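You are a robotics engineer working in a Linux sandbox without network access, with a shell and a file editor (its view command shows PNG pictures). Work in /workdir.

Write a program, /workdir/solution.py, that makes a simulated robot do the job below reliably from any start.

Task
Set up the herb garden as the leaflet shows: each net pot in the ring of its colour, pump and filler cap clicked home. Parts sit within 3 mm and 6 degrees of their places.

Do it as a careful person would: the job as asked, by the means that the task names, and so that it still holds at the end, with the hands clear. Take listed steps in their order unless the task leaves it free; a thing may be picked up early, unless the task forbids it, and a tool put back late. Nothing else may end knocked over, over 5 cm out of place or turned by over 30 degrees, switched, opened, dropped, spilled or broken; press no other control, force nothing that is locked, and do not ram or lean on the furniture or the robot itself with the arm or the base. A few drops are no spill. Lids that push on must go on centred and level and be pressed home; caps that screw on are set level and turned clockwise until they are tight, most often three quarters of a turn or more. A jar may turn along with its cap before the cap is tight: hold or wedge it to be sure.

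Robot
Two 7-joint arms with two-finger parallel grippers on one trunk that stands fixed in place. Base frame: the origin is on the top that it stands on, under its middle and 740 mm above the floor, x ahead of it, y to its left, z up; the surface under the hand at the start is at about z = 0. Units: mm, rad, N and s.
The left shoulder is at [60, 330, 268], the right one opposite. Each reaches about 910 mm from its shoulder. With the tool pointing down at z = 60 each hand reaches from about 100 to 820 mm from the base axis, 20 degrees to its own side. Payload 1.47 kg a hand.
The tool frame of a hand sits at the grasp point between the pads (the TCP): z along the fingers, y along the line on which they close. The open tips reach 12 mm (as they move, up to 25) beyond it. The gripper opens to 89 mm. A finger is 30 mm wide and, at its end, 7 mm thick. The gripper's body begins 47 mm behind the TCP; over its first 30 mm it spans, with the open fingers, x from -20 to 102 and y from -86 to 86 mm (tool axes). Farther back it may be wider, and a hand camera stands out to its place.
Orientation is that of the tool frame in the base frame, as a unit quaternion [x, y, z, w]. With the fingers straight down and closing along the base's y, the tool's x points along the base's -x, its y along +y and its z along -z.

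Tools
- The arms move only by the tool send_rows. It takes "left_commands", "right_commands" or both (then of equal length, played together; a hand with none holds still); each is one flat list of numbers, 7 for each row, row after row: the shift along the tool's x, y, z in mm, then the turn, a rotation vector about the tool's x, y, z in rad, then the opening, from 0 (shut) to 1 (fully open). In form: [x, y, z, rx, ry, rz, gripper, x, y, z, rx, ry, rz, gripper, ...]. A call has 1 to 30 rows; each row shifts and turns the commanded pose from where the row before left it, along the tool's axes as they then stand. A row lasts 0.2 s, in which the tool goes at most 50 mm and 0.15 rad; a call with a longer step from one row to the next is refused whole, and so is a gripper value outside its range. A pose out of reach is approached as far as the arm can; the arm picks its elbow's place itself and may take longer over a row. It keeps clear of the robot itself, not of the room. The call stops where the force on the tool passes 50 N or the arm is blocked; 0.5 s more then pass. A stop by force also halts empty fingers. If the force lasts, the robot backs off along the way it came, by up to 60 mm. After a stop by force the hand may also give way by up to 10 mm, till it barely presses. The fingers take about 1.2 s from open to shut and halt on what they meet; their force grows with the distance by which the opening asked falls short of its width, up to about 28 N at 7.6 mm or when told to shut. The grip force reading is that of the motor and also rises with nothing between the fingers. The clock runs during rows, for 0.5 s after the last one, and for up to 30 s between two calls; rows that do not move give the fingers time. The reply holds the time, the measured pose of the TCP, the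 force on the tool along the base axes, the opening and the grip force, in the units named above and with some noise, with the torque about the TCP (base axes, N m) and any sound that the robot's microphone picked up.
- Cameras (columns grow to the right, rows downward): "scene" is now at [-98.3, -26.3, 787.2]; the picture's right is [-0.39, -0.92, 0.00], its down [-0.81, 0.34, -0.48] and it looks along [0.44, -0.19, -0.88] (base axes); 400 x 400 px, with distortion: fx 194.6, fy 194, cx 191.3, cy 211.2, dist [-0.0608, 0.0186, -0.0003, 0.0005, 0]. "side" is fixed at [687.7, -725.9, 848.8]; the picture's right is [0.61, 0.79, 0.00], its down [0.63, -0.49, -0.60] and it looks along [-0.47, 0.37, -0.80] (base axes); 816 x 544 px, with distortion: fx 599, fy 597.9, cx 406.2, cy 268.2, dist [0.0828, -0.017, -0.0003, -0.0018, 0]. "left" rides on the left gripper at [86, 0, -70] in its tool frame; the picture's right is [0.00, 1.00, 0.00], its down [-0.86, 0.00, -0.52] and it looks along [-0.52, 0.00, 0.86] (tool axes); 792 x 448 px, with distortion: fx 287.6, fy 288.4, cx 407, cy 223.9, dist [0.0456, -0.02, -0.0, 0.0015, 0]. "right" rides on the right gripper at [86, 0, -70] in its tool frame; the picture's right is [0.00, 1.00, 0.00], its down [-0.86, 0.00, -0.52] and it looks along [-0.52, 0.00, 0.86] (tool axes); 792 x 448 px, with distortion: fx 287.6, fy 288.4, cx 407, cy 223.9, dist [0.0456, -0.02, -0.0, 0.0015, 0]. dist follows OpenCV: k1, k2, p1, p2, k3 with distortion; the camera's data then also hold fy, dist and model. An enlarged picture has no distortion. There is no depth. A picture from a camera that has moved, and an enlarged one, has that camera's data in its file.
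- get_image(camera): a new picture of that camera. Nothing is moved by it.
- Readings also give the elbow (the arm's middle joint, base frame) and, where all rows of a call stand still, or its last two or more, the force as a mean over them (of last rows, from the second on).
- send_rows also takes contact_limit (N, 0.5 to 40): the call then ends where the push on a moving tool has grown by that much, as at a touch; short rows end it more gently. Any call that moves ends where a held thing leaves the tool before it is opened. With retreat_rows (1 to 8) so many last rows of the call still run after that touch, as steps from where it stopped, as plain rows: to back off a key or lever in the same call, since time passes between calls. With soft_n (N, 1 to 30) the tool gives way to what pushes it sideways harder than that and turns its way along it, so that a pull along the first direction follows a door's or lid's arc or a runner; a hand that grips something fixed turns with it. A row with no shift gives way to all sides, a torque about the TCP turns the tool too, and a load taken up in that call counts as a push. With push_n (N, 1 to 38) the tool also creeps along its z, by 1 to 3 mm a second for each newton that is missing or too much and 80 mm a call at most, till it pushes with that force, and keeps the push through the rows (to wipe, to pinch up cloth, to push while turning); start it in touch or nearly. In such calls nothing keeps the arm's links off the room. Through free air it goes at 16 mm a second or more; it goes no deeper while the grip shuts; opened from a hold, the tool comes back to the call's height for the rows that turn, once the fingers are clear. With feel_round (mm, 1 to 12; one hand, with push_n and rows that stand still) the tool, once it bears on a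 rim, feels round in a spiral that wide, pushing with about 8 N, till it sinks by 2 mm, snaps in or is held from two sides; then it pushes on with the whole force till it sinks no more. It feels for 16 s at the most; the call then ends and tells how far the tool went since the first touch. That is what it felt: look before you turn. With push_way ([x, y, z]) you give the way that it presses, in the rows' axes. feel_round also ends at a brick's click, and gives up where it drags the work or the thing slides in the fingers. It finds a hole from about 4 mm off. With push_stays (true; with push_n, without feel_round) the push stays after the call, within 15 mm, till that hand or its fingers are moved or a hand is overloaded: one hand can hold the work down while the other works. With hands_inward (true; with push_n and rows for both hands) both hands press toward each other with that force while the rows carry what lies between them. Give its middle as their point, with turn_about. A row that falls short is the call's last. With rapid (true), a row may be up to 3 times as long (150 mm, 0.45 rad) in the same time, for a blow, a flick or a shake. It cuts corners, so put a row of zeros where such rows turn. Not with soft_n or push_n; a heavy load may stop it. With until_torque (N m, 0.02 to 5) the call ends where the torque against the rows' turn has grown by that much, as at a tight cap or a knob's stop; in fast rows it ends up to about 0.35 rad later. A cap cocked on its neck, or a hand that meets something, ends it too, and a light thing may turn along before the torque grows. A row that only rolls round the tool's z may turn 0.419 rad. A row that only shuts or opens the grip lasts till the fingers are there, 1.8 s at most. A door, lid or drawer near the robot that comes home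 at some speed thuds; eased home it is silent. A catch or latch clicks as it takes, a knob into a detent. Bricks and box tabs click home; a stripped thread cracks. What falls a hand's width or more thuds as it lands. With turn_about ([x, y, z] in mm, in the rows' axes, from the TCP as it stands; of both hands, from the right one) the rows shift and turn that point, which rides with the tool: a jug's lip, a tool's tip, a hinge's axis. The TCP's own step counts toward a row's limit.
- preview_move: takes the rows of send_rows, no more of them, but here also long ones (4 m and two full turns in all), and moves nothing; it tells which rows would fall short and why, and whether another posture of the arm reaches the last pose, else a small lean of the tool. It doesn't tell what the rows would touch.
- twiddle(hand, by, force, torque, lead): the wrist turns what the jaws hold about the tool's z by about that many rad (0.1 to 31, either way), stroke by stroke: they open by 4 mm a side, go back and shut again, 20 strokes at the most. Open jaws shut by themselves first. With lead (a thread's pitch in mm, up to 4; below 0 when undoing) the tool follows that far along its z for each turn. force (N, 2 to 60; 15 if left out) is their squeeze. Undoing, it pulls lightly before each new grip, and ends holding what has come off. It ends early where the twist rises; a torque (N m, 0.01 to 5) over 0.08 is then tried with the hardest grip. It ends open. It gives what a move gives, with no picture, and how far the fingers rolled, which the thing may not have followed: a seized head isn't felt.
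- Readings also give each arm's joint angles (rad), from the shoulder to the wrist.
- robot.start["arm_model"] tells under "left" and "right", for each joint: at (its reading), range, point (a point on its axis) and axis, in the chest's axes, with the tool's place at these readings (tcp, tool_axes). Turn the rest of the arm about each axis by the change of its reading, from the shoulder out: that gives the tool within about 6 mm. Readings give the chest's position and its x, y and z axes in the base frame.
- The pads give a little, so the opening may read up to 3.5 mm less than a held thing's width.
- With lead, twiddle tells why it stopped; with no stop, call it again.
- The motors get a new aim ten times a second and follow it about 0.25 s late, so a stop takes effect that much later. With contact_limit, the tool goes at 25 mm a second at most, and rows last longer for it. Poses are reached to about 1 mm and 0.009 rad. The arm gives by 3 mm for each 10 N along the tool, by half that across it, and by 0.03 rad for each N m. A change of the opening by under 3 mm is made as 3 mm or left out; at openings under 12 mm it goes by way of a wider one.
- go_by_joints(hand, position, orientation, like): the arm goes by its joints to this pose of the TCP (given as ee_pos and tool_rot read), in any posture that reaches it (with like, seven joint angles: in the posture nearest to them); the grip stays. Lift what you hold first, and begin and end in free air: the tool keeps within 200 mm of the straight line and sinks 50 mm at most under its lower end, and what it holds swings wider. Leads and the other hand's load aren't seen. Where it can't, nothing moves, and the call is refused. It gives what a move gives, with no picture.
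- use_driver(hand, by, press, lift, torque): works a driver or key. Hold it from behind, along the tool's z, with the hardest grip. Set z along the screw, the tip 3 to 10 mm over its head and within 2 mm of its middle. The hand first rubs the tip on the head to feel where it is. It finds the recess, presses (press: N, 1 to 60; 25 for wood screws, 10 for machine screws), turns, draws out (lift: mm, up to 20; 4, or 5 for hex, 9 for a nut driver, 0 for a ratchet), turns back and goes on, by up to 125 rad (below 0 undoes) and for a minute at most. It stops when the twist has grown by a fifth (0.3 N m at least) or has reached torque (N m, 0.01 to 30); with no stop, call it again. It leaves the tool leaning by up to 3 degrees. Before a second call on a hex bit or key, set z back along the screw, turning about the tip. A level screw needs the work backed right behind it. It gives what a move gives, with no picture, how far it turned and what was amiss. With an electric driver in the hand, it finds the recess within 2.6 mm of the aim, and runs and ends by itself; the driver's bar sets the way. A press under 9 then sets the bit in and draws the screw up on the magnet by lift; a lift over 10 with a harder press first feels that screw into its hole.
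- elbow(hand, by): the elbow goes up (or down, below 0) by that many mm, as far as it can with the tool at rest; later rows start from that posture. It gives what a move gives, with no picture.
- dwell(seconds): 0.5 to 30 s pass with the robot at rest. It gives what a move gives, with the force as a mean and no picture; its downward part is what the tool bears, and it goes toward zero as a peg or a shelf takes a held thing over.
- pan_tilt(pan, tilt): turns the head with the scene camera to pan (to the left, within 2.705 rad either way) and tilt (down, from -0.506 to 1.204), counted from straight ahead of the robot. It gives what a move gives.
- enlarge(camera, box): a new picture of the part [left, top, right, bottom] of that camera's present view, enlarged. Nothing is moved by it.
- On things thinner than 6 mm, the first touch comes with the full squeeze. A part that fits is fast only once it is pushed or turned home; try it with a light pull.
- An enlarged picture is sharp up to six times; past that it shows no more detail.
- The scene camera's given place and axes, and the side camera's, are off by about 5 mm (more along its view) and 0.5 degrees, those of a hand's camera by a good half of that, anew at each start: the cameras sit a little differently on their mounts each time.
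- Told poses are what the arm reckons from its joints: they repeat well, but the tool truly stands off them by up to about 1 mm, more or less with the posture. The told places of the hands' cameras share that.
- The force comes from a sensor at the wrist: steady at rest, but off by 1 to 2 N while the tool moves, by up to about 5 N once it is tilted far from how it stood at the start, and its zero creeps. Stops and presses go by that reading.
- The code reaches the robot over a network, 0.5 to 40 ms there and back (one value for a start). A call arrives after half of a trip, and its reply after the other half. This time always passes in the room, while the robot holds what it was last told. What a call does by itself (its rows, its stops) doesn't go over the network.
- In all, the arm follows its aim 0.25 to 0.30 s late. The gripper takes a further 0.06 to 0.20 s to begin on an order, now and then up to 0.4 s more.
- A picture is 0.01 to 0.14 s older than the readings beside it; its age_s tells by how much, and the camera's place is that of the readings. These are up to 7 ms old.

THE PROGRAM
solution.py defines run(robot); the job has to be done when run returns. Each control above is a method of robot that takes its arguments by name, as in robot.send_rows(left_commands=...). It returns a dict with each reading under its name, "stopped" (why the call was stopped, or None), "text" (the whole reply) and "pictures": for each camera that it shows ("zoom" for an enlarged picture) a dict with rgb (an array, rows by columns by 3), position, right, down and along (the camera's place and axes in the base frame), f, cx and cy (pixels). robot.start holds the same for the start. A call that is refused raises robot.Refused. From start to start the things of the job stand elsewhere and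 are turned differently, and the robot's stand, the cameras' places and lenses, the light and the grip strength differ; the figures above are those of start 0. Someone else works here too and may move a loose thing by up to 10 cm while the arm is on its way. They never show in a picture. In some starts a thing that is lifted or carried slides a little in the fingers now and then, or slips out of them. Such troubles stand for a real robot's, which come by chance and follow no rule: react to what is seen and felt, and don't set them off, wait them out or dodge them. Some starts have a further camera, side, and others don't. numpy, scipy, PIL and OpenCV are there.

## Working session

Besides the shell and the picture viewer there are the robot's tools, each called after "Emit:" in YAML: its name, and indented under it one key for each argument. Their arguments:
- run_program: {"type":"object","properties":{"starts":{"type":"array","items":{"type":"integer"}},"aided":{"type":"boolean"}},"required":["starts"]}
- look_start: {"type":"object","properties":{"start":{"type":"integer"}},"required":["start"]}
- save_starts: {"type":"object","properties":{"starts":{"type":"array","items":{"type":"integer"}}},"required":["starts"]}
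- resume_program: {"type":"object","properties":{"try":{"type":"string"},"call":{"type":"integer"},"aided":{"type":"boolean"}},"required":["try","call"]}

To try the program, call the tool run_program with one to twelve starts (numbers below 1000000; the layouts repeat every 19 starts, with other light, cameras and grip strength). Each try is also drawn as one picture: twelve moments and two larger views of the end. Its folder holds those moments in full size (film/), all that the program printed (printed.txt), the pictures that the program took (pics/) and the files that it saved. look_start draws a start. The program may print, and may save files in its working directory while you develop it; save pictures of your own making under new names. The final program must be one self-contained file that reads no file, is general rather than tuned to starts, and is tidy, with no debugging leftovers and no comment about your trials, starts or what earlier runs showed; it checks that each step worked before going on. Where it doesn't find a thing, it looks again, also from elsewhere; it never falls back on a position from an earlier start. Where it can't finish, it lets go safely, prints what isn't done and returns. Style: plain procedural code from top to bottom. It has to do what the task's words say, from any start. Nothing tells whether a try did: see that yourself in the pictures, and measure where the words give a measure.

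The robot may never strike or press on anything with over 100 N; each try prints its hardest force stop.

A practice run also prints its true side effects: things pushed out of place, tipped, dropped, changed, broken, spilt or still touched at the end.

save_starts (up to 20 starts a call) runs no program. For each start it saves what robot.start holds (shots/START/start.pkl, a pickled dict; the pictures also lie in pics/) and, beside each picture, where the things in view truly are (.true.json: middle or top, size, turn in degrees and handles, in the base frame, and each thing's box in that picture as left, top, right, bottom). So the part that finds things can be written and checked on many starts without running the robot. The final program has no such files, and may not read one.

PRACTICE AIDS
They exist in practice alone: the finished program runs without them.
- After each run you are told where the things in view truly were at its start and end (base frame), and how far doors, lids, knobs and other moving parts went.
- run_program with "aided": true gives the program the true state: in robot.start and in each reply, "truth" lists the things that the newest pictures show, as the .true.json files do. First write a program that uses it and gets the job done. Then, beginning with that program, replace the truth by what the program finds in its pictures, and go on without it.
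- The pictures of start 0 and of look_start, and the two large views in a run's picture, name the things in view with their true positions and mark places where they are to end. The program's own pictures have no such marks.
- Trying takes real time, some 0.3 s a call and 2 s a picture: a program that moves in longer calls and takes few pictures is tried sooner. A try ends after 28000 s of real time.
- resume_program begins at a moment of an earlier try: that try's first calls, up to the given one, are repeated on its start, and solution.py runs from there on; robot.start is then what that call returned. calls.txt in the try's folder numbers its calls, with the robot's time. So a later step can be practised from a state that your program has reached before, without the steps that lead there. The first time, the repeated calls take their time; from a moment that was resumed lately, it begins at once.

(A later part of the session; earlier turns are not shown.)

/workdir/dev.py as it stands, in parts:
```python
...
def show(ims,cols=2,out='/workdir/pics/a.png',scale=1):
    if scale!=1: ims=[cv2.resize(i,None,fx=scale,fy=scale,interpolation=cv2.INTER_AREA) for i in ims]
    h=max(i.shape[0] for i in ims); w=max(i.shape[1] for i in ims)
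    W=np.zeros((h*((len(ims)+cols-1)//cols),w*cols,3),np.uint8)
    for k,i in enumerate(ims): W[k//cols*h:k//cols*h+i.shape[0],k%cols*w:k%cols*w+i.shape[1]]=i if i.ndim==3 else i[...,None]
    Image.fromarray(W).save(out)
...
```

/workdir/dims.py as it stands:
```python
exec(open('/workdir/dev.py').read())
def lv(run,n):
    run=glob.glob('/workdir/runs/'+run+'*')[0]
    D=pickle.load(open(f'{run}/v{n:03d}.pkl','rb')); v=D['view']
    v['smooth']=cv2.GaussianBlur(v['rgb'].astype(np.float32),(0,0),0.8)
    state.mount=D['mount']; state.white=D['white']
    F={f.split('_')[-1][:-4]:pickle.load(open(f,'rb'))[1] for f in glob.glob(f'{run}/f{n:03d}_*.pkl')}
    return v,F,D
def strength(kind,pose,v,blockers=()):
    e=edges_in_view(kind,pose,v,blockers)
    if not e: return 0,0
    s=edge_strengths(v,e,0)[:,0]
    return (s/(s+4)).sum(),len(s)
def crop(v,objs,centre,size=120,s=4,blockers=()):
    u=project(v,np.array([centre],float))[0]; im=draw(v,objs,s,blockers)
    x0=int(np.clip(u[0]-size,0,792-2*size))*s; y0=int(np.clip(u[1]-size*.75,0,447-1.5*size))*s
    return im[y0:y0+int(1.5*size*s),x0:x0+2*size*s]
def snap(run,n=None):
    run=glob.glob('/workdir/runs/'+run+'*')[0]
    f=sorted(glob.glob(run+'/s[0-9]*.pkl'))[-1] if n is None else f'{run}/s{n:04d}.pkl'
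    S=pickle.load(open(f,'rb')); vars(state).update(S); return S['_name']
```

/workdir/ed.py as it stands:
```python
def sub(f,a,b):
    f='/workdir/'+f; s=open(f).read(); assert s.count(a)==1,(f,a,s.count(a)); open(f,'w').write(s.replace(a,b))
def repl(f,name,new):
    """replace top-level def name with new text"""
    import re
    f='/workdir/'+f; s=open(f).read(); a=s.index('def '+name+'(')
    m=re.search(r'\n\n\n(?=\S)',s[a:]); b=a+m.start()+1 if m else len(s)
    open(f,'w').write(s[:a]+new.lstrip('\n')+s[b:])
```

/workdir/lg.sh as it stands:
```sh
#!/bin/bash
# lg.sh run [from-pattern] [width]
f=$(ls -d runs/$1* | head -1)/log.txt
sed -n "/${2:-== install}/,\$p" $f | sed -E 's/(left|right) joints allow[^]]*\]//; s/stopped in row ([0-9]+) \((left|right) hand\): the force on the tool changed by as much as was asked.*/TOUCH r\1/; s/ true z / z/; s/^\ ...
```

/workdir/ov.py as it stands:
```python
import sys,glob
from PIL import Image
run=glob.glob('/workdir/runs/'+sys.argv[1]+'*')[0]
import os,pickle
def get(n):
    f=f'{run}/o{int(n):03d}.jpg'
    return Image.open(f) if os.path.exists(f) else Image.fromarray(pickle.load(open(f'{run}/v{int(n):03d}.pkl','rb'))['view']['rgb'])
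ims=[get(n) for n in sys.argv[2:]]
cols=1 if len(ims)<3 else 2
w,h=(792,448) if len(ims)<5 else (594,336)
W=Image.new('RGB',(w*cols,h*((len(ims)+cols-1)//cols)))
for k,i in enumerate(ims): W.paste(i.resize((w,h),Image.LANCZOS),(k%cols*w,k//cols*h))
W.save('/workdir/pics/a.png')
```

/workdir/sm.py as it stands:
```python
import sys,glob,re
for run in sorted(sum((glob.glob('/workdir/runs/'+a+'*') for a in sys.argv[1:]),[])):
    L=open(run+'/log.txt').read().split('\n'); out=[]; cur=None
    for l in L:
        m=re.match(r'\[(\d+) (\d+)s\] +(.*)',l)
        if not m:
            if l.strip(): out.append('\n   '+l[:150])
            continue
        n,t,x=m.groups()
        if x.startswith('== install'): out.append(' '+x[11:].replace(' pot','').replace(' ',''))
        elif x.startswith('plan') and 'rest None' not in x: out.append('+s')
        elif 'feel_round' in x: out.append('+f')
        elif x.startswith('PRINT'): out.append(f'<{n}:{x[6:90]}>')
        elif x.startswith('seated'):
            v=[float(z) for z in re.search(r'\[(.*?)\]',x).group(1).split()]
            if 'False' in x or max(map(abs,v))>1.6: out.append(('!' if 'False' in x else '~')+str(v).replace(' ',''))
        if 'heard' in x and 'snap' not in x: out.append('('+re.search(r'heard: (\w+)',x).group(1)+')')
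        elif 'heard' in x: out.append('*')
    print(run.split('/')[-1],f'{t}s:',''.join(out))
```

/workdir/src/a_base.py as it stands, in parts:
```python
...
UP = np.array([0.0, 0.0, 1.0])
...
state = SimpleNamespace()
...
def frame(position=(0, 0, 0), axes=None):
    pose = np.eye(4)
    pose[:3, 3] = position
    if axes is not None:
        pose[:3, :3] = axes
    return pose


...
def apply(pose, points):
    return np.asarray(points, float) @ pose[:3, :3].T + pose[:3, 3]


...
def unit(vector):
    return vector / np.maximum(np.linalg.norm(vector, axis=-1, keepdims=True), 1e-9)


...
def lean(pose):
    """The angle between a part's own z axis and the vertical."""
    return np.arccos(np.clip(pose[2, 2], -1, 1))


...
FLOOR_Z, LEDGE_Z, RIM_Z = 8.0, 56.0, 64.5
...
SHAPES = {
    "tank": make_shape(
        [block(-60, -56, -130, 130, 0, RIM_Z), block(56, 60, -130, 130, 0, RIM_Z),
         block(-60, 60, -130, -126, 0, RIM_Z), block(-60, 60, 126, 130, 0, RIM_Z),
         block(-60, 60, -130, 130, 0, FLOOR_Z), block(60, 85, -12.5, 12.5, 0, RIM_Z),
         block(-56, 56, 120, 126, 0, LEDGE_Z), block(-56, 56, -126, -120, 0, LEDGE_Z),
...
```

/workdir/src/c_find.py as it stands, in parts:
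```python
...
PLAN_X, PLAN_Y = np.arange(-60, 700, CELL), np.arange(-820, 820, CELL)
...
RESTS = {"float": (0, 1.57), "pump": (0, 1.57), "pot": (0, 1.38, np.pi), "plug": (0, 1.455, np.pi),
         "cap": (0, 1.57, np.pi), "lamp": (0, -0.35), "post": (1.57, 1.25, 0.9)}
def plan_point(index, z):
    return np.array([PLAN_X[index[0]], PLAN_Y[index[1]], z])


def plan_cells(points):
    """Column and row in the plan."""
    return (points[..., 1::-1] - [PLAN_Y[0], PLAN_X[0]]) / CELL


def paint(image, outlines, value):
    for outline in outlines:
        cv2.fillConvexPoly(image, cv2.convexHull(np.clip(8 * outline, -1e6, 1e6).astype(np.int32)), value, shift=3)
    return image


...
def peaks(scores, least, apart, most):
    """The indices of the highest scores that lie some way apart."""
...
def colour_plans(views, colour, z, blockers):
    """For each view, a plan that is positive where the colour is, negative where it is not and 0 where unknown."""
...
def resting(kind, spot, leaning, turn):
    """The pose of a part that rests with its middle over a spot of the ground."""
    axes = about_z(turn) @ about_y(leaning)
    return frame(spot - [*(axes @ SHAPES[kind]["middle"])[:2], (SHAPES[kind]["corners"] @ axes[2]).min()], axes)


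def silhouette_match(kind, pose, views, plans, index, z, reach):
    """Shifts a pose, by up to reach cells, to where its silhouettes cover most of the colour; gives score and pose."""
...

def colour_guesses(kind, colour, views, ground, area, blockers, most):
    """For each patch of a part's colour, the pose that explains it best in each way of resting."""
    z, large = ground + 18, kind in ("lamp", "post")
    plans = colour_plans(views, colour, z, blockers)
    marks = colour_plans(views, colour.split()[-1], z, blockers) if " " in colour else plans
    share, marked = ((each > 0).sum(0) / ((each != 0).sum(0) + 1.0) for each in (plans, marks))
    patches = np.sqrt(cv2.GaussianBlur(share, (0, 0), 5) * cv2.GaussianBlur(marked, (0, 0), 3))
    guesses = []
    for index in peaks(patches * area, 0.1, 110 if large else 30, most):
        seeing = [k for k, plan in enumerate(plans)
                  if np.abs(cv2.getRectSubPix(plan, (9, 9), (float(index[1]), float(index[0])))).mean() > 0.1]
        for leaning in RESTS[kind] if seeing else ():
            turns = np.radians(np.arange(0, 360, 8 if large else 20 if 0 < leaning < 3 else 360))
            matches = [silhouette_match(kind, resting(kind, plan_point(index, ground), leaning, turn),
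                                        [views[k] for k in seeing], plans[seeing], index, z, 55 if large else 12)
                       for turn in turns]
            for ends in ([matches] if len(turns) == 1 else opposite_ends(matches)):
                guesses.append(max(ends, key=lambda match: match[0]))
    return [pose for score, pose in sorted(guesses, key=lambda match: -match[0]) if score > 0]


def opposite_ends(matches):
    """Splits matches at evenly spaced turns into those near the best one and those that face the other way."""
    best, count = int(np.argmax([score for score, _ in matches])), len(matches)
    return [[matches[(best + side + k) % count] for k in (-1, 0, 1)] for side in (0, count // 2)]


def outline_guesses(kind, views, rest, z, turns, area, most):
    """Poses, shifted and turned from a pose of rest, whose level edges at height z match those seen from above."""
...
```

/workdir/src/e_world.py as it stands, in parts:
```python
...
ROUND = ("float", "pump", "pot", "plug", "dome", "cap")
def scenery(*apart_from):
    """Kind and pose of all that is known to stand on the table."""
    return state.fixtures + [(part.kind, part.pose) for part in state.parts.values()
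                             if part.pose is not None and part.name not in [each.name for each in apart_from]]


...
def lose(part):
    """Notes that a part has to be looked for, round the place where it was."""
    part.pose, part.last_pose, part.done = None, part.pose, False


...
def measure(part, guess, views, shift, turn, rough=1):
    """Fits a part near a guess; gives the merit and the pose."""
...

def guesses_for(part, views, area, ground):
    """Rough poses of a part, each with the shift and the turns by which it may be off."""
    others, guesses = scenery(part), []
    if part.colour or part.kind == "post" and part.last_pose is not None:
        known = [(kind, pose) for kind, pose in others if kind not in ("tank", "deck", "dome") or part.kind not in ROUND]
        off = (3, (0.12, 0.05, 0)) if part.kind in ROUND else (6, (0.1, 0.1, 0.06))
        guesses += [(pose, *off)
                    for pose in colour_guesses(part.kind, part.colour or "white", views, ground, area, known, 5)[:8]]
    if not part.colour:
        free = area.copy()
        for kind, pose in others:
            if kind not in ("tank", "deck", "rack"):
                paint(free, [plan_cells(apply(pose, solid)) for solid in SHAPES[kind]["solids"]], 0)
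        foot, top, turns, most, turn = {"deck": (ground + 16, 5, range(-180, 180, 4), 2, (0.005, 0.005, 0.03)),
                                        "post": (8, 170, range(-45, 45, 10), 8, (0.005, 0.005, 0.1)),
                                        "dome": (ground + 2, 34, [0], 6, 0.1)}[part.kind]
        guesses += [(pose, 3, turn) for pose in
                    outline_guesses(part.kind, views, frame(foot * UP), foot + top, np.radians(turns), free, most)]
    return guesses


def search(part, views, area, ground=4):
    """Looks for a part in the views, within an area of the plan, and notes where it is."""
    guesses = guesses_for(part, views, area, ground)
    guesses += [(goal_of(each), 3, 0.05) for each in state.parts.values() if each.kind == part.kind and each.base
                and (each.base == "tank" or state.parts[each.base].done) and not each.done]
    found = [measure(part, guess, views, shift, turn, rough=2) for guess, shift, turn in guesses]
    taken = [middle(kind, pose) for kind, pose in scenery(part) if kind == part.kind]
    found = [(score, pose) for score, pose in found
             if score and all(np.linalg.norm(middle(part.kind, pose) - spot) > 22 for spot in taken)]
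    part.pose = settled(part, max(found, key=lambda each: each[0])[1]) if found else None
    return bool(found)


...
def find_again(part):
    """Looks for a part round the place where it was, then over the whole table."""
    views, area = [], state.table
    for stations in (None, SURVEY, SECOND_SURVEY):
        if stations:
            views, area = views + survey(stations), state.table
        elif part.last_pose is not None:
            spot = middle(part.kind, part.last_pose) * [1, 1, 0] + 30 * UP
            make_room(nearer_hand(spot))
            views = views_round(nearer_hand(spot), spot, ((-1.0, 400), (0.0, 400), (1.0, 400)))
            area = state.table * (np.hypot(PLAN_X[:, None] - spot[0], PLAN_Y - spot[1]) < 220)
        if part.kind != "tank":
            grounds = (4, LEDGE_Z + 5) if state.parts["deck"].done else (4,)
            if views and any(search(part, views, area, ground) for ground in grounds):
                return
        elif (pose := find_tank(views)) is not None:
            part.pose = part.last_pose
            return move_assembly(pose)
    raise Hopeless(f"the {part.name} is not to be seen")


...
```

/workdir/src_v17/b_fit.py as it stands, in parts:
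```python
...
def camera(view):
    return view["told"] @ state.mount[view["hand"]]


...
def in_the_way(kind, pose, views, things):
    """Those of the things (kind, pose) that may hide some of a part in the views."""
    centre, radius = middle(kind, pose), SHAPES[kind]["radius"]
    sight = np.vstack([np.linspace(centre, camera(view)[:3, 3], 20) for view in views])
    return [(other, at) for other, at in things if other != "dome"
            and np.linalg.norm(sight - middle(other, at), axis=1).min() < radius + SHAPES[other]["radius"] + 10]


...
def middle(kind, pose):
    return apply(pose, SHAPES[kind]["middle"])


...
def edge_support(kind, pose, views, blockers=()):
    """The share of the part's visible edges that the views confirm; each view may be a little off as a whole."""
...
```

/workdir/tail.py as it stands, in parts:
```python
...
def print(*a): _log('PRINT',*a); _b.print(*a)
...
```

Emit:
run_program:
  starts: [0,1,2,3,4,7]
  aided: true

```text
start 0: the program ran to its end; ended at 362 s after 306 calls; force stops 0; side effects: none; picture: runs/018_start0/film.png
truly, at the start (base frame, mm): red level float middle [463.0, -563.0, 43.0], turned -177.0 degrees; planting deck middle [234.0, 115.0, 32.0], turned -91.0 degrees; green net pot middle [240.0, -528.0, 30.0], turned -90.0 degrees; seed plug middle [395.0, -376.0, 35.0], turned -90.0 degrees; clear dome middle [320.0, -376.0, 26.0], turned -90.0 degrees; purple net pot middle [203.0, -300.0, 22.0], turned -4.0 degrees; seed plug middle [395.0, -452.0, 35.0], turned -90.0 degrees; clear dome middle [320.0, -452.0, 26.0], turned -90.0 degrees; yellow net pot middle [84.0, -568.0, 22.0], turned -175.0 degrees; seed plug middle [395.0, -528.0, 35.0], turned -90.0 degrees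; clear dome middle [320.0, -528.0, 26.0], turned -90.0 degrees; orange net pot middle [151.0, -450.0, 22.0], turned 162.0 degrees; seed plug middle [427.0, -616.0, 35.0], turned 32.0 degrees; clear dome middle [320.0, -604.0, 26.0], turned -90.0 degrees; lamp post middle [427.0, 11.0, 93.0], turned -91.0 degrees; grow lamp middle [372.0, 112.0, 28.0], turned -91.0 degrees
truly, at the end (base frame, mm): red level float middle [275.0, -81.0, 43.0], turned -143.0 degrees; planting deck middle [234.0, 115.0, 32.0], turned -91.0 degrees; green net pot middle [240.0, -528.0, 30.0], turned -90.0 degrees; seed plug middle [395.0, -376.0, 35.0], turned -90.0 degrees; clear dome middle [320.0, -376.0, 26.0], turned -90.0 degrees; purple net pot middle [203.0, -300.0, 22.0], turned -4.0 degrees; seed plug middle [395.0, -452.0, 35.0], turned -90.0 degrees; clear dome middle [320.0, -452.0, 26.0], turned -90.0 degrees; yellow net pot middle [84.0, -568.0, 22.0], turned -175.0 degrees; seed plug middle [395.0, -528.0, 35.0], turned -90.0 degrees; clear dome middle [320.0, -528.0, 26.0], turned -90.0 degrees; orange net pot middle [151.0, -450.0, 22.0], turned 162.0 degrees; seed plug middle [427.0, -616.0, 35.0], turned 32.0 degrees; clear dome middle [320.0, -604.0, 26.0], turned -90.0 degrees; lamp post middle [427.0, 11.0, 93.0], turned -91.0 degrees; grow lamp middle [372.0, 112.0, 28.0], turned -91.0 degrees
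the pump could not be fitted
Not done: deck, post, yellow pot, orange pot, green pot, purple pot, plug 1, plug 2, plug 3, plug 4, cap, pump, lamp, dome 1, dome 2, dome 3, dome 4

start 1: the program ran to its end; ended at 240 s after 220 calls; force stops 0; side effects: none; picture: runs/018_start1/film.png
truly, at the start (base frame, mm): red level float middle [442.0, -137.0, 43.0], turned 35.0 degrees; planting deck middle [236.0, 464.0, 32.0], turned -99.0 degrees; green net pot middle [258.0, -246.0, 30.0], turned 89.0 degrees; seed plug middle [395.0, -76.0, 35.0], turned -90.0 degrees; clear dome middle [320.0, -76.0, 26.0], turned -90.0 degrees; purple net pot middle [244.0, -94.0, 30.0], turned 11.0 degrees; seed plug middle [395.0, -152.0, 35.0], turned -90.0 degrees; clear dome middle [320.0, -152.0, 26.0], turned -90.0 degrees; yellow net pot middle [240.0, -304.0, 30.0], turned -90.0 degrees; seed plug middle [460.0, -278.0, 35.0], turned 149.0 degrees; clear dome middle [320.0, -228.0, 26.0], turned -90.0 degrees; orange net pot middle [181.0, 3.0, 22.0], turned 146.0 degrees; seed plug middle [473.0, -381.0, 13.0], turned 179.0 degrees; clear dome middle [350.0, -305.0, 26.0], turned -5.0 degrees; lamp post middle [413.0, 337.0, 93.0], turned -99.0 degrees; grow lamp middle [440.0, 483.0, 19.0], turned 17.0 degrees
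truly, at the end (base frame, mm): red level float middle [274.0, 220.0, 43.0], turned 21.0 degrees; planting deck middle [236.0, 464.0, 32.0], turned -99.0 degrees; green net pot middle [258.0, -246.0, 30.0], turned 89.0 degrees; seed plug middle [395.0, -76.0, 35.0], turned -90.0 degrees; clear dome middle [320.0, -76.0, 26.0], turned -90.0 degrees; purple net pot middle [244.0, -94.0, 30.0], turned 11.0 degrees; seed plug middle [395.0, -152.0, 35.0], turned -90.0 degrees; clear dome middle [320.0, -152.0, 26.0], turned -90.0 degrees; yellow net pot middle [240.0, -304.0, 30.0], turned -90.0 degrees; seed plug middle [460.0, -278.0, 35.0], turned 149.0 degrees; clear dome middle [320.0, -228.0, 26.0], turned -90.0 degrees; orange net pot middle [181.0, 3.0, 22.0], turned 146.0 degrees; seed plug middle [473.0, -381.0, 13.0], turned 179.0 degrees; clear dome middle [350.0, -305.0, 26.0], turned -5.0 degrees; lamp post middle [413.0, 337.0, 93.0], turned -99.0 degrees; grow lamp middle [440.0, 483.0, 19.0], turned 17.0 degrees
the pump has slipped out
the pump is not to be seen
Not done: deck, post, yellow pot, orange pot, green pot, purple pot, plug 1, plug 2, plug 3, plug 4, cap, pump, lamp, dome 1, dome 2, dome 3, dome 4

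start 2: the program ran to its end; ended at 172 s after 132 calls; force stops 1, the hardest at 63 N; side effects: none; picture: runs/018_start2/film.png
truly, at the start (base frame, mm): red level float middle [418.0, -135.0, 43.0], turned 0.0 degrees; planting deck middle [234.0, 410.0, 32.0], turned -84.0 degrees; green net pot middle [169.0, -262.0, 22.0], turned 121.0 degrees; seed plug middle [395.0, -76.0, 35.0], turned -90.0 degrees; clear dome middle [320.0, -76.0, 26.0], turned -90.0 degrees; purple net pot middle [230.0, -58.0, 30.0], turned 76.0 degrees; seed plug middle [422.0, -191.0, 35.0], turned -72.0 degrees; clear dome middle [320.0, -152.0, 26.0], turned -90.0 degrees; yellow net pot middle [240.0, -304.0, 30.0], turned -90.0 degrees; seed plug middle [420.0, -242.0, 35.0], turned -87.0 degrees; clear dome middle [320.0, -228.0, 26.0], turned -90.0 degrees; orange net pot middle [149.0, -105.0, 22.0], turned -132.0 degrees; seed plug middle [366.0, -308.0, 35.0], turned -92.0 degrees; clear dome middle [484.0, -339.0, 23.0], turned -127.0 degrees; lamp post middle [438.0, 330.0, 93.0], turned -84.0 degrees; grow lamp middle [426.0, 436.0, 19.0], turned -22.0 degrees
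truly, at the end (base frame, mm): red level float middle [274.0, 219.0, 43.0], turned 76.0 degrees; planting deck middle [234.0, 410.0, 32.0], turned -84.0 degrees; green net pot middle [169.0, -262.0, 22.0], turned 121.0 degrees; seed plug middle [395.0, -76.0, 35.0], turned -90.0 degrees; clear dome middle [320.0, -76.0, 26.0], turned -90.0 degrees; purple net pot middle [230.0, -58.0, 30.0], turned 76.0 degrees; seed plug middle [422.0, -191.0, 35.0], turned -72.0 degrees; clear dome middle [320.0, -152.0, 26.0], turned -90.0 degrees; yellow net pot middle [240.0, -304.0, 30.0], turned -90.0 degrees; seed plug middle [420.0, -242.0, 35.0], turned -87.0 degrees; clear dome middle [320.0, -228.0, 26.0], turned -90.0 degrees; orange net pot middle [149.0, -105.0, 22.0], turned -132.0 degrees; seed plug middle [366.0, -308.0, 35.0], turned -92.0 degrees; clear dome middle [484.0, -339.0, 23.0], turned -127.0 degrees; lamp post middle [438.0, 330.0, 93.0], turned -84.0 degrees; grow lamp middle [426.0, 436.0, 19.0], turned -22.0 degrees
File "solution.py", line 1665, in _snap
    _log('== install',part.name+'?'*part.done)
                                ~~~^~~~~~~~~~
TypeError: can't multiply sequence by non-int of type 'numpy.bool'

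start 3: the program ran to its end; ended at 210 s after 155 calls; force stops 0; side effects: none; picture: runs/018_start3/film.png
truly, at the start (base frame, mm): red level float middle [385.0, -71.0, 43.0], turned -100.0 degrees; planting deck middle [201.0, 459.0, 32.0], turned -82.0 degrees; green net pot middle [190.0, -178.0, 30.0], turned -90.0 degrees; seed plug middle [353.0, 3.0, 35.0], turned 53.0 degrees; clear dome middle [246.0, -20.0, 26.0], turned -157.0 degrees; purple net pot middle [159.0, 112.0, 22.0], turned 3.0 degrees; seed plug middle [322.0, -128.0, 35.0], turned -90.0 degrees; clear dome middle [270.0, -102.0, 26.0], turned -90.0 degrees; yellow net pot middle [23.0, -235.0, 22.0], turned -37.0 degrees; seed plug middle [345.0, -178.0, 35.0], turned -90.0 degrees; clear dome middle [270.0, -178.0, 26.0], turned -90.0 degrees; orange net pot middle [75.0, -76.0, 22.0], turned 100.0 degrees; seed plug middle [257.0, -276.0, 35.0], turned 45.0 degrees; clear dome middle [423.0, -261.0, 26.0], turned 174.0 degrees; lamp post middle [407.0, 386.0, 93.0], turned -82.0 degrees; grow lamp middle [380.0, 553.0, 19.0], turned 38.0 degrees
truly, at the end (base frame, mm): red level float middle [225.0, 269.0, 43.0], turned -143.0 degrees; planting deck middle [201.0, 459.0, 32.0], turned -82.0 degrees; green net pot middle [190.0, -178.0, 30.0], turned -90.0 degrees; seed plug middle [353.0, 3.0, 35.0], turned 53.0 degrees; clear dome middle [246.0, -20.0, 26.0], turned -157.0 degrees; purple net pot middle [159.0, 112.0, 22.0], turned 3.0 degrees; seed plug middle [322.0, -128.0, 35.0], turned -90.0 degrees; clear dome middle [270.0, -102.0, 26.0], turned -90.0 degrees; yellow net pot middle [23.0, -235.0, 22.0], turned -37.0 degrees; seed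 plug middle [345.0, -178.0, 35.0], turned -90.0 degrees; clear dome middle [270.0, -178.0, 26.0], turned -90.0 degrees; orange net pot middle [75.0, -76.0, 22.0], turned 100.0 degrees; seed plug middle [257.0, -276.0, 35.0], turned 45.0 degrees; clear dome middle [423.0, -261.0, 26.0], turned 174.0 degrees; lamp post middle [407.0, 386.0, 93.0], turned -82.0 degrees; grow lamp middle [380.0, 553.0, 19.0], turned 38.0 degrees
File "solution.py", line 1665, in _snap
    _log('== install',part.name+'?'*part.done)
                                ~~~^~~~~~~~~~
TypeError: can't multiply sequence by non-int of type 'numpy.bool'

start 4: the program ran to its end; ended at 211 s after 156 calls; force stops 0; side effects: none; picture: runs/018_start4/film.png
truly, at the start (base frame, mm): red level float middle [428.0, -474.0, 43.0], turned -75.0 degrees; planting deck middle [247.0, 254.0, 32.0], turned -101.0 degrees; green net pot middle [238.0, -447.0, 30.0], turned -113.0 degrees; seed plug middle [418.0, -211.0, 13.0], turned 180.0 degrees; clear dome middle [314.0, -250.0, 26.0], turned -177.0 degrees; purple net pot middle [240.0, -276.0, 30.0], turned -90.0 degrees; seed plug middle [478.0, -284.0, 35.0], turned -81.0 degrees; clear dome middle [320.0, -352.0, 26.0], turned -90.0 degrees; yellow net pot middle [136.0, -491.0, 22.0], turned 170.0 degrees; seed plug middle [397.0, -399.0, 35.0], turned 124.0 degrees; clear dome middle [327.0, -422.0, 26.0], turned 8.0 degrees; orange net pot middle [166.0, -207.0, 22.0], turned -133.0 degrees; seed plug middle [429.0, -526.0, 35.0], turned -146.0 degrees; clear dome middle [322.0, -520.0, 26.0], turned 56.0 degrees; lamp post middle [419.0, 118.0, 93.0], turned -101.0 degrees; grow lamp middle [383.0, 227.0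, 28.0], turned -101.0 degrees
truly, at the end (base frame, mm): red level float middle [275.0, 18.0, 43.0], turned -78.0 degrees; planting deck middle [247.0, 254.0, 32.0], turned -101.0 degrees; green net pot middle [238.0, -447.0, 30.0], turned -113.0 degrees; seed plug middle [418.0, -211.0, 13.0], turned 180.0 degrees; clear dome middle [314.0, -250.0, 26.0], turned -177.0 degrees; purple net pot middle [240.0, -276.0, 30.0], turned -90.0 degrees; seed plug middle [478.0, -284.0, 35.0], turned -81.0 degrees; clear dome middle [320.0, -352.0, 26.0], turned -90.0 degrees; yellow net pot middle [136.0, -491.0, 22.0], turned 170.0 degrees; seed plug middle [397.0, -399.0, 35.0], turned 124.0 degrees; clear dome middle [327.0, -422.0, 26.0], turned 8.0 degrees; orange net pot middle [166.0, -207.0, 22.0], turned -133.0 degrees; seed plug middle [429.0, -526.0, 35.0], turned -146.0 degrees; clear dome middle [322.0, -520.0, 26.0], turned 56.0 degrees; lamp post middle [419.0, 118.0, 93.0], turned -101.0 degrees; grow lamp middle [383.0, 227.0, 28.0], turned -101.0 degrees
File "solution.py", line 1665, in _snap
    _log('== install',part.name+'?'*part.done)
                                ~~~^~~~~~~~~~
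TypeError: can't multiply sequence by non-int of type 'numpy.bool'

start 7: the program ran to its end; ended at 298 s after 234 calls; force stops 0; side effects: none; picture: runs/018_start7/film.png
truly, at the start (base frame, mm): red level float middle [465.0, -452.0, 43.0], turned -90.0 degrees; planting deck middle [275.0, 125.0, 32.0], turned -90.0 degrees; green net pot middle [240.0, -528.0, 30.0], turned -90.0 degrees; seed plug middle [395.0, -376.0, 35.0], turned -90.0 degrees; clear dome middle [311.0, -357.0, 26.0], turned 134.0 degrees; purple net pot middle [167.0, -367.0, 17.0], turned -105.0 degrees; seed plug middle [382.0, -423.0, 35.0], turned -66.0 degrees; clear dome middle [320.0, -452.0, 26.0], turned -90.0 degrees; yellow net pot middle [79.0, -572.0, 22.0], turned -164.0 degrees; seed plug middle [426.0, -511.0, 35.0], turned -115.0 degrees; clear dome middle [320.0, -528.0, 26.0], turned -90.0 degrees; orange net pot middle [45.0, -434.0, 22.0], turned -30.0 degrees; seed plug middle [432.0, -587.0, 35.0], turned -70.0 degrees; clear dome middle [320.0, -604.0, 26.0], turned -90.0 degrees; lamp post middle [470.0, 25.0, 93.0], turned -90.0 degrees; grow lamp middle [413.0, 125.0, 28.0], turned -90.0 degrees
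truly, at the end (base frame, mm): red level float middle [275.0, -79.0, 43.0], turned -76.0 degrees; planting deck middle [275.0, 125.0, 32.0], turned -90.0 degrees; green net pot middle [240.0, -528.0, 30.0], turned -90.0 degrees; seed plug middle [395.0, -376.0, 35.0], turned -90.0 degrees; clear dome middle [311.0, -357.0, 26.0], turned 134.0 degrees; purple net pot middle [167.0, -367.0, 17.0], turned -105.0 degrees; seed plug middle [382.0, -423.0, 35.0], turned -66.0 degrees; clear dome middle [320.0, -452.0, 26.0], turned -90.0 degrees; yellow net pot middle [79.0, -572.0, 22.0], turned -164.0 degrees; seed plug middle [426.0, -511.0, 35.0], turned -115.0 degrees; clear dome middle [320.0, -528.0, 26.0], turned -90.0 degrees; orange net pot middle [45.0, -434.0, 22.0], turned -30.0 degrees; seed plug middle [432.0, -587.0, 35.0], turned -70.0 degrees; clear dome middle [320.0, -604.0, 26.0], turned -90.0 degrees; lamp post middle [470.0, 25.0, 93.0], turned -90.0 degrees; grow lamp middle [413.0, 125.0, 28.0], turned -90.0 degrees
File "solution.py", line 1665, in _snap
    _log('== install',part.name+'?'*part.done)
                                ~~~^~~~~~~~~~
TypeError: can't multiply sequence by non-int of type 'numpy.bool'
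```

```bash
cd /workdir; sed -i "s/'?'\*part.done/'?'*bool(part.done)/" tail.py; python sm.py 018 | cut -c1-300 | grep -v '^   '; ./lg.sh 018_start0 "== install pump" 200 | grep -E "plan|rows|PRINT" | head -12; echo; ./lg.sh 018_start1 "== install pump" 250 | head -24; echo; ./lg.sh 018_start2 "== install float" 330 | head -24
```

```text
018_start0 362s:  float+f pump+s+s+s+s+s+s+s+s+s+s<303:the pump could not be fitted><306:Not done: deck, post, yellow pot, orange pot, green pot, purple pot, plug 1, plug 2,>
018_start1 240s:  float pump+s<127:the pump has slipped out><218:the pump is not to be seen><220:Not done: deck, post, yellow pot, orange pot, green pot, purple pot, plug 1, plug 2,>
018_start2 172s:  float pump*
018_start3 210s:  float pump+s*
018_start4 211s:  float pump+s*
018_start7 298s:  float pump+s+s+s*
122 plan pump [454.0, -459.1, 24.3] yaw -155.6 lean 90.7 -> right w 32 pitch 1.70 polar [421.03, -0.3, 47.97, 0.79, 0.08, -0.08] rest [462.0, -264.0, 16.0] yaw 53.1 lean 90.0 2.8s
144 plan pump [462.7, -263.4, 16.0] yaw 101.9 lean 89.9 -> right w 32 pitch 1.40 polar [396.71, 0.14, 39.63, -2.35, 0.12, -0.12] rest [460.8, -233.1, 16.0] yaw 57.4 lean 90.0 4.0s
163 plan pump [461.1, -232.8, 16.1] yaw 175.3 lean 90.1 -> right w 32 pitch 1.40 polar [401.23, 0.21, 39.63, -2.35, 0.12, -0.12] rest [460.8, -233.1, 16.0] yaw 57.4 lean 90.0 3.3s
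181 plan pump [461.1, -233.6, 16.0] yaw 106.7 lean 90.0 -> right w 32 pitch 1.40 polar [401.09, 0.21, 39.62, -2.35, 0.12, -0.12] rest [460.8, -233.1, 16.0] yaw 57.4 lean 90.0 3.2s
199 plan pump [461.1, -233.3, 16.0] yaw 94.6 lean 89.9 -> right w 32 pitch 1.40 polar [401.23, 0.21, 39.64, -2.34, 0.12, -0.12] rest [460.8, -233.1, 16.0] yaw 57.4 lean 90.0 3.2s
217 plan pump [461.5, -232.8, 16.0] yaw -49.9 lean 90.0 -> right w 32 pitch 1.40 polar [401.66, 0.21, 39.61, -2.35, 0.12, -0.12] rest [460.8, -233.1, 16.0] yaw 57.4 lean 90.0 3.5s
235 plan pump [461.8, -233.1, 16.0] yaw 81.1 lean 89.9 -> right w 32 pitch 1.40 polar [401.94, 0.21, 39.63, -2.35, 0.12, -0.12] rest [460.8, -233.1, 16.0] yaw 57.4 lean 90.0 3.4s
253 plan pump [460.7, -233.4, 16.0] yaw 37.5 lean 89.8 -> right w 32 pitch 1.40 polar [400.86, 0.21, 39.67, -2.35, 0.12, -0.12] rest [460.8, -233.1, 16.0] yaw 57.4 lean 90.0 3.4s
271 plan pump [461.1, -233.4, 16.0] yaw 144.7 lean 90.0 -> right w 32 pitch 1.40 polar [401.17, 0.21, 39.61, -2.35, 0.12, -0.12] rest [460.8, -233.1, 16.0] yaw 57.4 lean 90.0 3.3s
289 plan pump [461.5, -233.3, 16.0] yaw -39.6 lean 90.0 -> right w 32 pitch 1.40 polar [401.62, 0.21, 39.61, -2.34, 0.12, -0.12] rest [460.8, -233.1, 16.0] yaw 57.4 lean 90.0 3.3s
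303 PRINT the pump could not be fitted
306 PRINT Not done: deck, post, yellow pot, orange pot, green pot, purple pot, plug 1, plug 2, plug 3, plug 4, cap, pump, lamp, dome 1, dome 2, dome 3, dome 4

113 == install pump
118 plan pump [439.7, -58.3, 24.3] yaw 119.3 lean 90.6 -> right w 32 pitch 1.10 polar [464.36, 0.56, 45.33, -1.63, 0.48, -0.03] rest [540.0, -220.0, 0.0] yaw -60.0 lean 0.0 1.8s
121 v32 pump e0.86 m1.84 [440.2, -56.7, 24.8] yaw -61.4 lean 90.3 
124 jaws 22.0 -> 32.0 25.1
127 rows {} pos [513.9, -162.2, 108.9] F [-1.0, 0.4, 0.0] w 22.0 |  stopped in row 18 (right hand): the held thing left the tool
127 !! travel the pump has slipped out
127 PRINT the pump has slipped out
137 search pump None 0.4s
178 search pump None 0.9s
218 search pump None 1.4s
218 PRINT the pump is not to be seen
220 PRINT Not done: deck, post, yellow pot, orange pot, green pot, purple pot, plug 1, plug 2, plug 3, plug 4, cap, pump, lamp, dome 1, dome 2, dome 3, dome 4

92 == install float
94 plan float [417.8, -135.5, 8.0] yaw -0.0 lean 0.0 -> left w 6 pitch 0.00 polar [587.17, -0.92, 82.07, -0.4, 0.0, 0.0] rest None 2.1s
97 v29 float e0.93 m1.77 [418.5, -134.3, 6.4] yaw 104.9 lean 0.0 | err [0.5, 0.7, -1.6] z[8.0, 78.0] tilt 0
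100 jaws -4.0 -> 6.0 27.1
105 v30 in hand e0.76 d [ 0.9 -0.  -2.2] [  4. -15.   0.] | err [-0.4, -0.6, 0.7] z[45.0, 115.0] tilt 0
105 v30 tank e0.70 m1.70 [307.5, 119.7, -0.2] yaw 0.2 lean 0.0 
108 lower off [0.88 0.18 0.91]
111 v31 tank e0.68 m1.68 [307.1, 119.4, -0.6] yaw 0.1 lean 0.0 
111 v31 float e0.75 m1.73 [274.2, 218.7, 7.2] yaw 0.1 lean 0.2 | err [-0.9, -0.4, -0.8] z[8.0, 78.0] tilt 0
111 v31 float e0.75 m1.74 [274.0, 218.7, 6.5] yaw -179.9 lean 0.3 | err [-1.2, -0.3, -1.5] z[8.0, 78.0] tilt 0
111 seated float True [-0.9 -0.8 -0.1] lean 0.2
111 == install pump
113 plan pump [464.6, -76.5, 8.0] yaw -0.0 lean 0.0 -> left w 32 pitch 0.00 polar [573.56, -0.79, 43.95, 0.06, 0.0, 0.0] rest None 1.8s
116 v32 pump e0.89 m1.83 [465.7, -76.2, 8.1] yaw 138.2 lean 0.1 
119 jaws 22.0 -> 32.0 24.9
124 v33 in hand e0.57 d [ 1.  -0.  -0.2] [ 1.  1. -0.] 
124 v33 tank e0.71 m1.71 [307.9, 119.2, 0.1] yaw -0.2 lean 0.0 
127 lower off [-0.24  0.59  8.14]
128 rows {'push_n': 5} pos [275.6, 69.3, 46.9] F [1.3, 2.7, 0.3] w 32.0 | 
129 rows {'push_n': 36} pos [276.6, 68.9, 41.4] F [-0.9, 2.0, 2.6] w 32.0 |  heard: snap stops so far: 1, the hardest at 63 N stopped in row 4 (left hand): the force on the tool passed its limit at 63 N (the readings are from after the stop)
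132 v34 tank e0.72 m1.72 [307.0, 118.6, -0.2] yaw -0.0 lean 0.0 
132 v34 pump e0.67 m1.67 [274.7, 68.9, 7.9] yaw -0.0 lean 0.3 
132 v34 pump e0.69 m1.69 [274.9, 68.9, 8.2] yaw -174.0 lean 0.3 
132 seated pump True [-0.4  0.4  0.1] lean 0.3
```

```bash
cd /workdir && python ov.py 018_start1 33 34 35 41 45 46; ./lg.sh 018_start7 "== install pump" 200 | grep -E "plan|rows|PRINT" | head -12
```

```text
152 plan pump [464.8, -403.2, 24.4] yaw -20.8 lean 91.0 -> right w 32 pitch -1.40 polar [395.27, -0.17, 47.78, -0.2, -0.04, -0.18] rest [469.8, -277.5, 16.0] yaw -172.7 lean 90.0 1.3s
174 plan pump [470.8, -277.8, 16.0] yaw -67.7 lean 90.1 -> left w 32 pitch 1.40 polar [721.0, -0.99, 38.81, -2.0, 0.04, -0.31] rest [470.0, -100.7, 16.0] yaw -2.0 lean 90.0 3.2s
197 plan pump [470.4, -101.3, 16.0] yaw 165.3 lean 90.1 -> left w 32 pitch 1.10 polar [575.66, -0.84, 37.34, -2.34, 0.34, -0.33] rest [540.0, 230.0, 0.0] yaw 90.0 lean 0.0 2.5s
215 plan pump [540.1, 229.2, 0.0] yaw 90.1 lean 0.0 -> left w 32 pitch 0.00 polar [490.61, -0.21, 35.95, -0.06, 0.0, -0.0] rest None 0.6s
230 rows {'push_n': 36} pos [274.5, -229.9, 41.8] F [-7.7, 12.1, 35.3] w 31.5 |  heard: snap
```

View /workdir/pics/a.png

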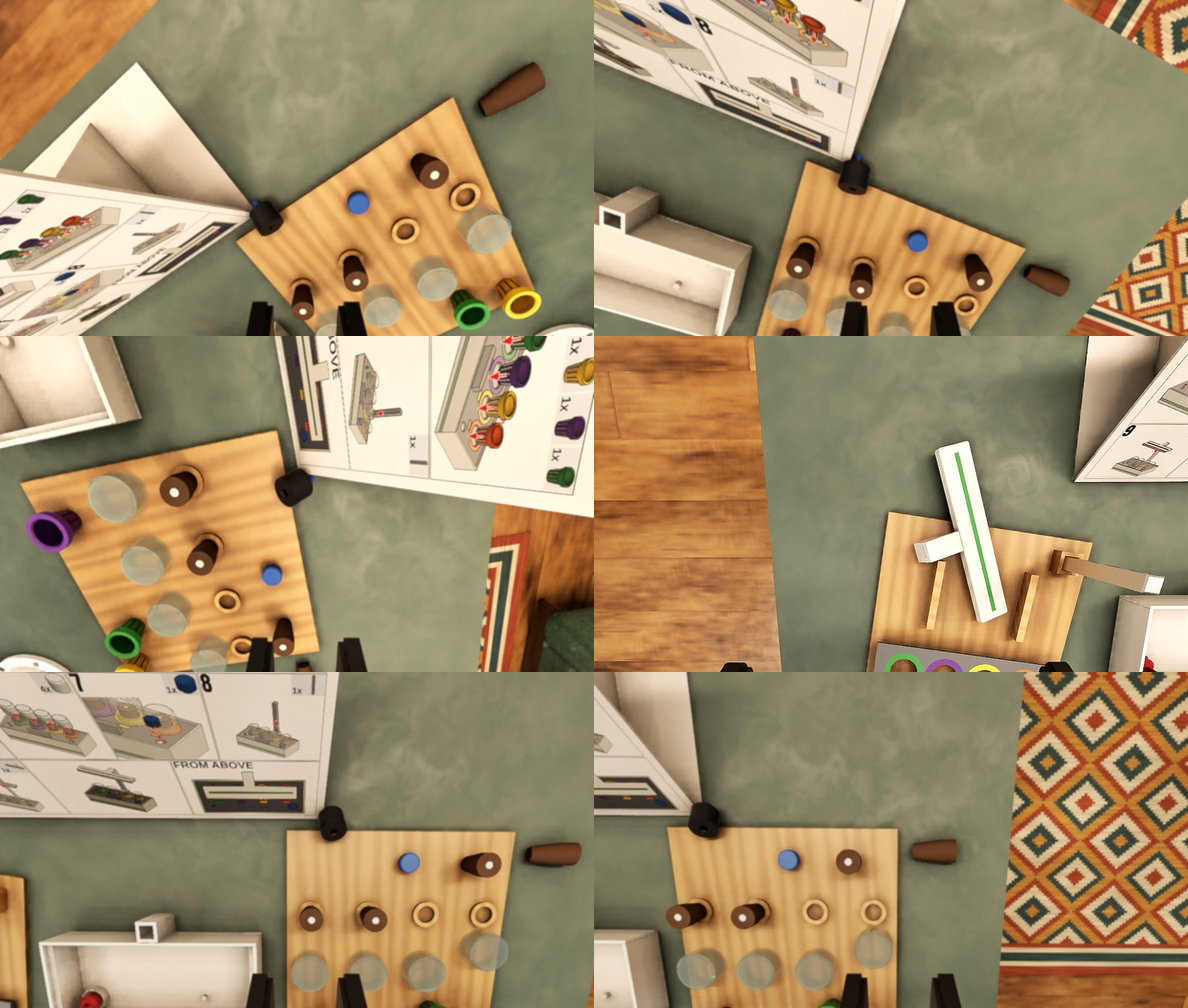

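```bash
cd /workdir && cat > e1.py <<'E'
from ed import sub,repl
repl('src/c_find.py','colour_guesses','''
def colour_guesses(kind, colour, views, ground, leanings, area, blockers):
    """For each patch of a part's colour, the score and the pose that explain it best at each leaning."""
    z, large = ground + 18, kind in ("lamp", "post")
    plans = colour_plans(views, colour, z, blockers)
    marks = colour_plans(views, colour.split()[-1], z, blockers) if " " in colour else plans
    share, marked = ((each > 0).sum(0) / ((each != 0).sum(0) + 1.0) for each in (plans, marks))
    patches = np.sqrt(cv2.GaussianBlur(share, (0, 0), 5) * (cv2.GaussianBlur(marked, (0, 0), 3) + 0.05))
    guesses = []
    for index in peaks(patches * area, 0.1, 110 if large else 30, 5):
        seeing = [k for k, plan in enumerate(plans)
                  if np.abs(cv2.getRectSubPix(plan, (9, 9), (float(index[1]), float(index[0])))).mean() > 0.1]
        for leaning in leanings if seeing else ():
            turns = np.radians(np.arange(0, 360, 8 if large else 20 if 0 < leaning < 3 else 360))
            matches = [silhouette_match(kind, resting(kind, plan_point(index, ground), leaning, turn),
                                        [views[k] for k in seeing], plans[seeing], index, z, 55 if large else 12)
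                       for turn in turns]
            for ends in ([matches] if len(turns) == 1 else opposite_ends(matches)):
                guesses.append(max(ends, key=lambda match: match[0]))
    return guesses
''')
repl('src/e_world.py','guesses_for','''
def guesses_for(part, views, area):
    """Rough poses of a part, each with the shift and the turns by which it may be off.

    A part that has been lost may have fallen onto other things and may lean in any way.
    """
    kind, others, guesses, lost = part.kind, scenery(part), [], part.last_pose is not None
    grounds = (4, 30, LEDGE_Z + 5, 85) if lost else (4,)
    if part.colour or kind == "post" and lost:
        known = [each for each in others if each[0] not in ("tank", "deck", "dome") or kind not in ROUND]
        leanings = RESTS[kind] + (0.4, 0.8, 1.15, 1.95, 2.35, 2.75) * (lost and kind in ROUND)
        scored = [each for ground in grounds
                  for each in colour_guesses(kind, part.colour or "white", views, ground, leanings, area, known)]
        off = (6, (0.1, 0.1, 0.06)) if kind not in ROUND else (4, (0.15, 0.15, 0)) if lost else (3, (0.12, 0.05, 0))
        guesses += [(pose, *off) for score, pose in sorted(scored, key=lambda each: -each[0])[:8 * len(grounds)]]
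    if not part.colour:
        free = area.copy()
        for other, pose in others:
            if other not in ("tank", "deck", "rack"):
                paint(free, [plan_cells(apply(pose, solid)) for solid in SHAPES[other]["solids"]], 0)
        rise, top, turns, most, turn = {"deck": (16, 5, range(-180, 180, 4), 2, (0.005, 0.005, 0.03)),
                                        "post": (4, 170, range(-45, 45, 10), 8, (0.005, 0.005, 0.1)),
                                        "dome": (2, 34, [0], 6, 0.1)}[kind]
        for foot in np.add(grounds, rise):
            guesses += [(pose, 3, turn) for pose in
                        outline_guesses(kind, views, frame(foot * UP), foot + top, np.radians(turns), free, most)]
    return guesses
''')
sub('src/e_world.py','def search(part, views, area, ground=4):','def search(part, views, area):')
sub('src/e_world.py','guesses_for(part, views, area, ground)\n    guesses +=','guesses_for(part, views, area)\n    guesses +=')
sub('src/e_world.py','''            grounds = (4, LEDGE_Z + 5) if state.parts["deck"].done else (4,)
            if views and any(search(part, views, area, ground) for ground in grounds):
''','''            if views and search(part, views, area):
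''')
E
python e1.py; cat > t19.py <<'E'
exec(open('dims.py').read())
import sys
run,sn,name=sys.argv[1],int(sys.argv[2]),sys.argv[3]; ns=[int(x) for x in sys.argv[4:]]
snap(run,sn); 
V=[lv(run,n) for n in ns]; D=V[0][2]; V=[v[0] for v in V]
part=state.parts[name]; spot=np.mean([camera(v)[:3,3]+400*camera(v)[:3,:3]@unit(np.array([0,-0.2,1])) for v in V],0); print(spot)
part.pose=frame(spot); lose(part)
area = state.table * (np.hypot(PLAN_X[:, None] - spot[0], PLAN_Y - spot[1]) < 220)
t=time.time(); G=guesses_for(part,V,area); print(time.time()-t)
R=[]
for g,sh,tu in G:
    s,p=measure(part,g,V,sh,tu,rough=2); bl=in_the_way(part.kind,p,V,scenery(part))
    R.append((edge_support(part.kind,p,V,bl),s,p,g))
print(time.time()-t)
R.sort(key=lambda r:-r[0])
for e,s,p,g in R[:8]: print(round(e,2),round(s,2),middle(part.kind,p).round(1),'lean %.2f'%lean(p),'from',middle(part.kind,g).round(),'%.2f'%lean(g))
p=max(R,key=lambda r:(r[1],r[0]))[2]
show([crop(v,[(part.kind,p)],middle(part.kind,p),size=60,s=4) for v in V],3)
E
python t19.py 018_start1 113 pump 33 34 35
```

```text
[ 505.33536847 -146.58470623   35.2997717 ]
2.0883376598358154
3.287566661834717
0.77 1.74 [511.7 -97.8  18.5] lean 2.26 from [514. -96.  21.] 1.95
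0.44 1.21 [417.6  78.2  80.1] lean 2.61 from [408.  70.  81.] 2.75
0.43 1.33 [425.3  58.4 103.1] lean 3.06 from [432.  60. 105.] 2.75
0.43 1.39 [400.7  79.   84.3] lean 1.48 from [404.  74.  77.] 1.57
0.42 0 [414.   58.3 101.5] lean 2.18 from [420.  56. 102.] 2.35
0.42 0 [402.9  77.2  87.5] lean 1.49 from [406.  74.  84.] 1.15
0.41 0 [399.3  80.2  81.9] lean 1.88 from [406.  74.  78.] 1.95
0.4 0 [413.1  68.7 101.4] lean 1.52 from [414.  68. 101.] 1.57
```

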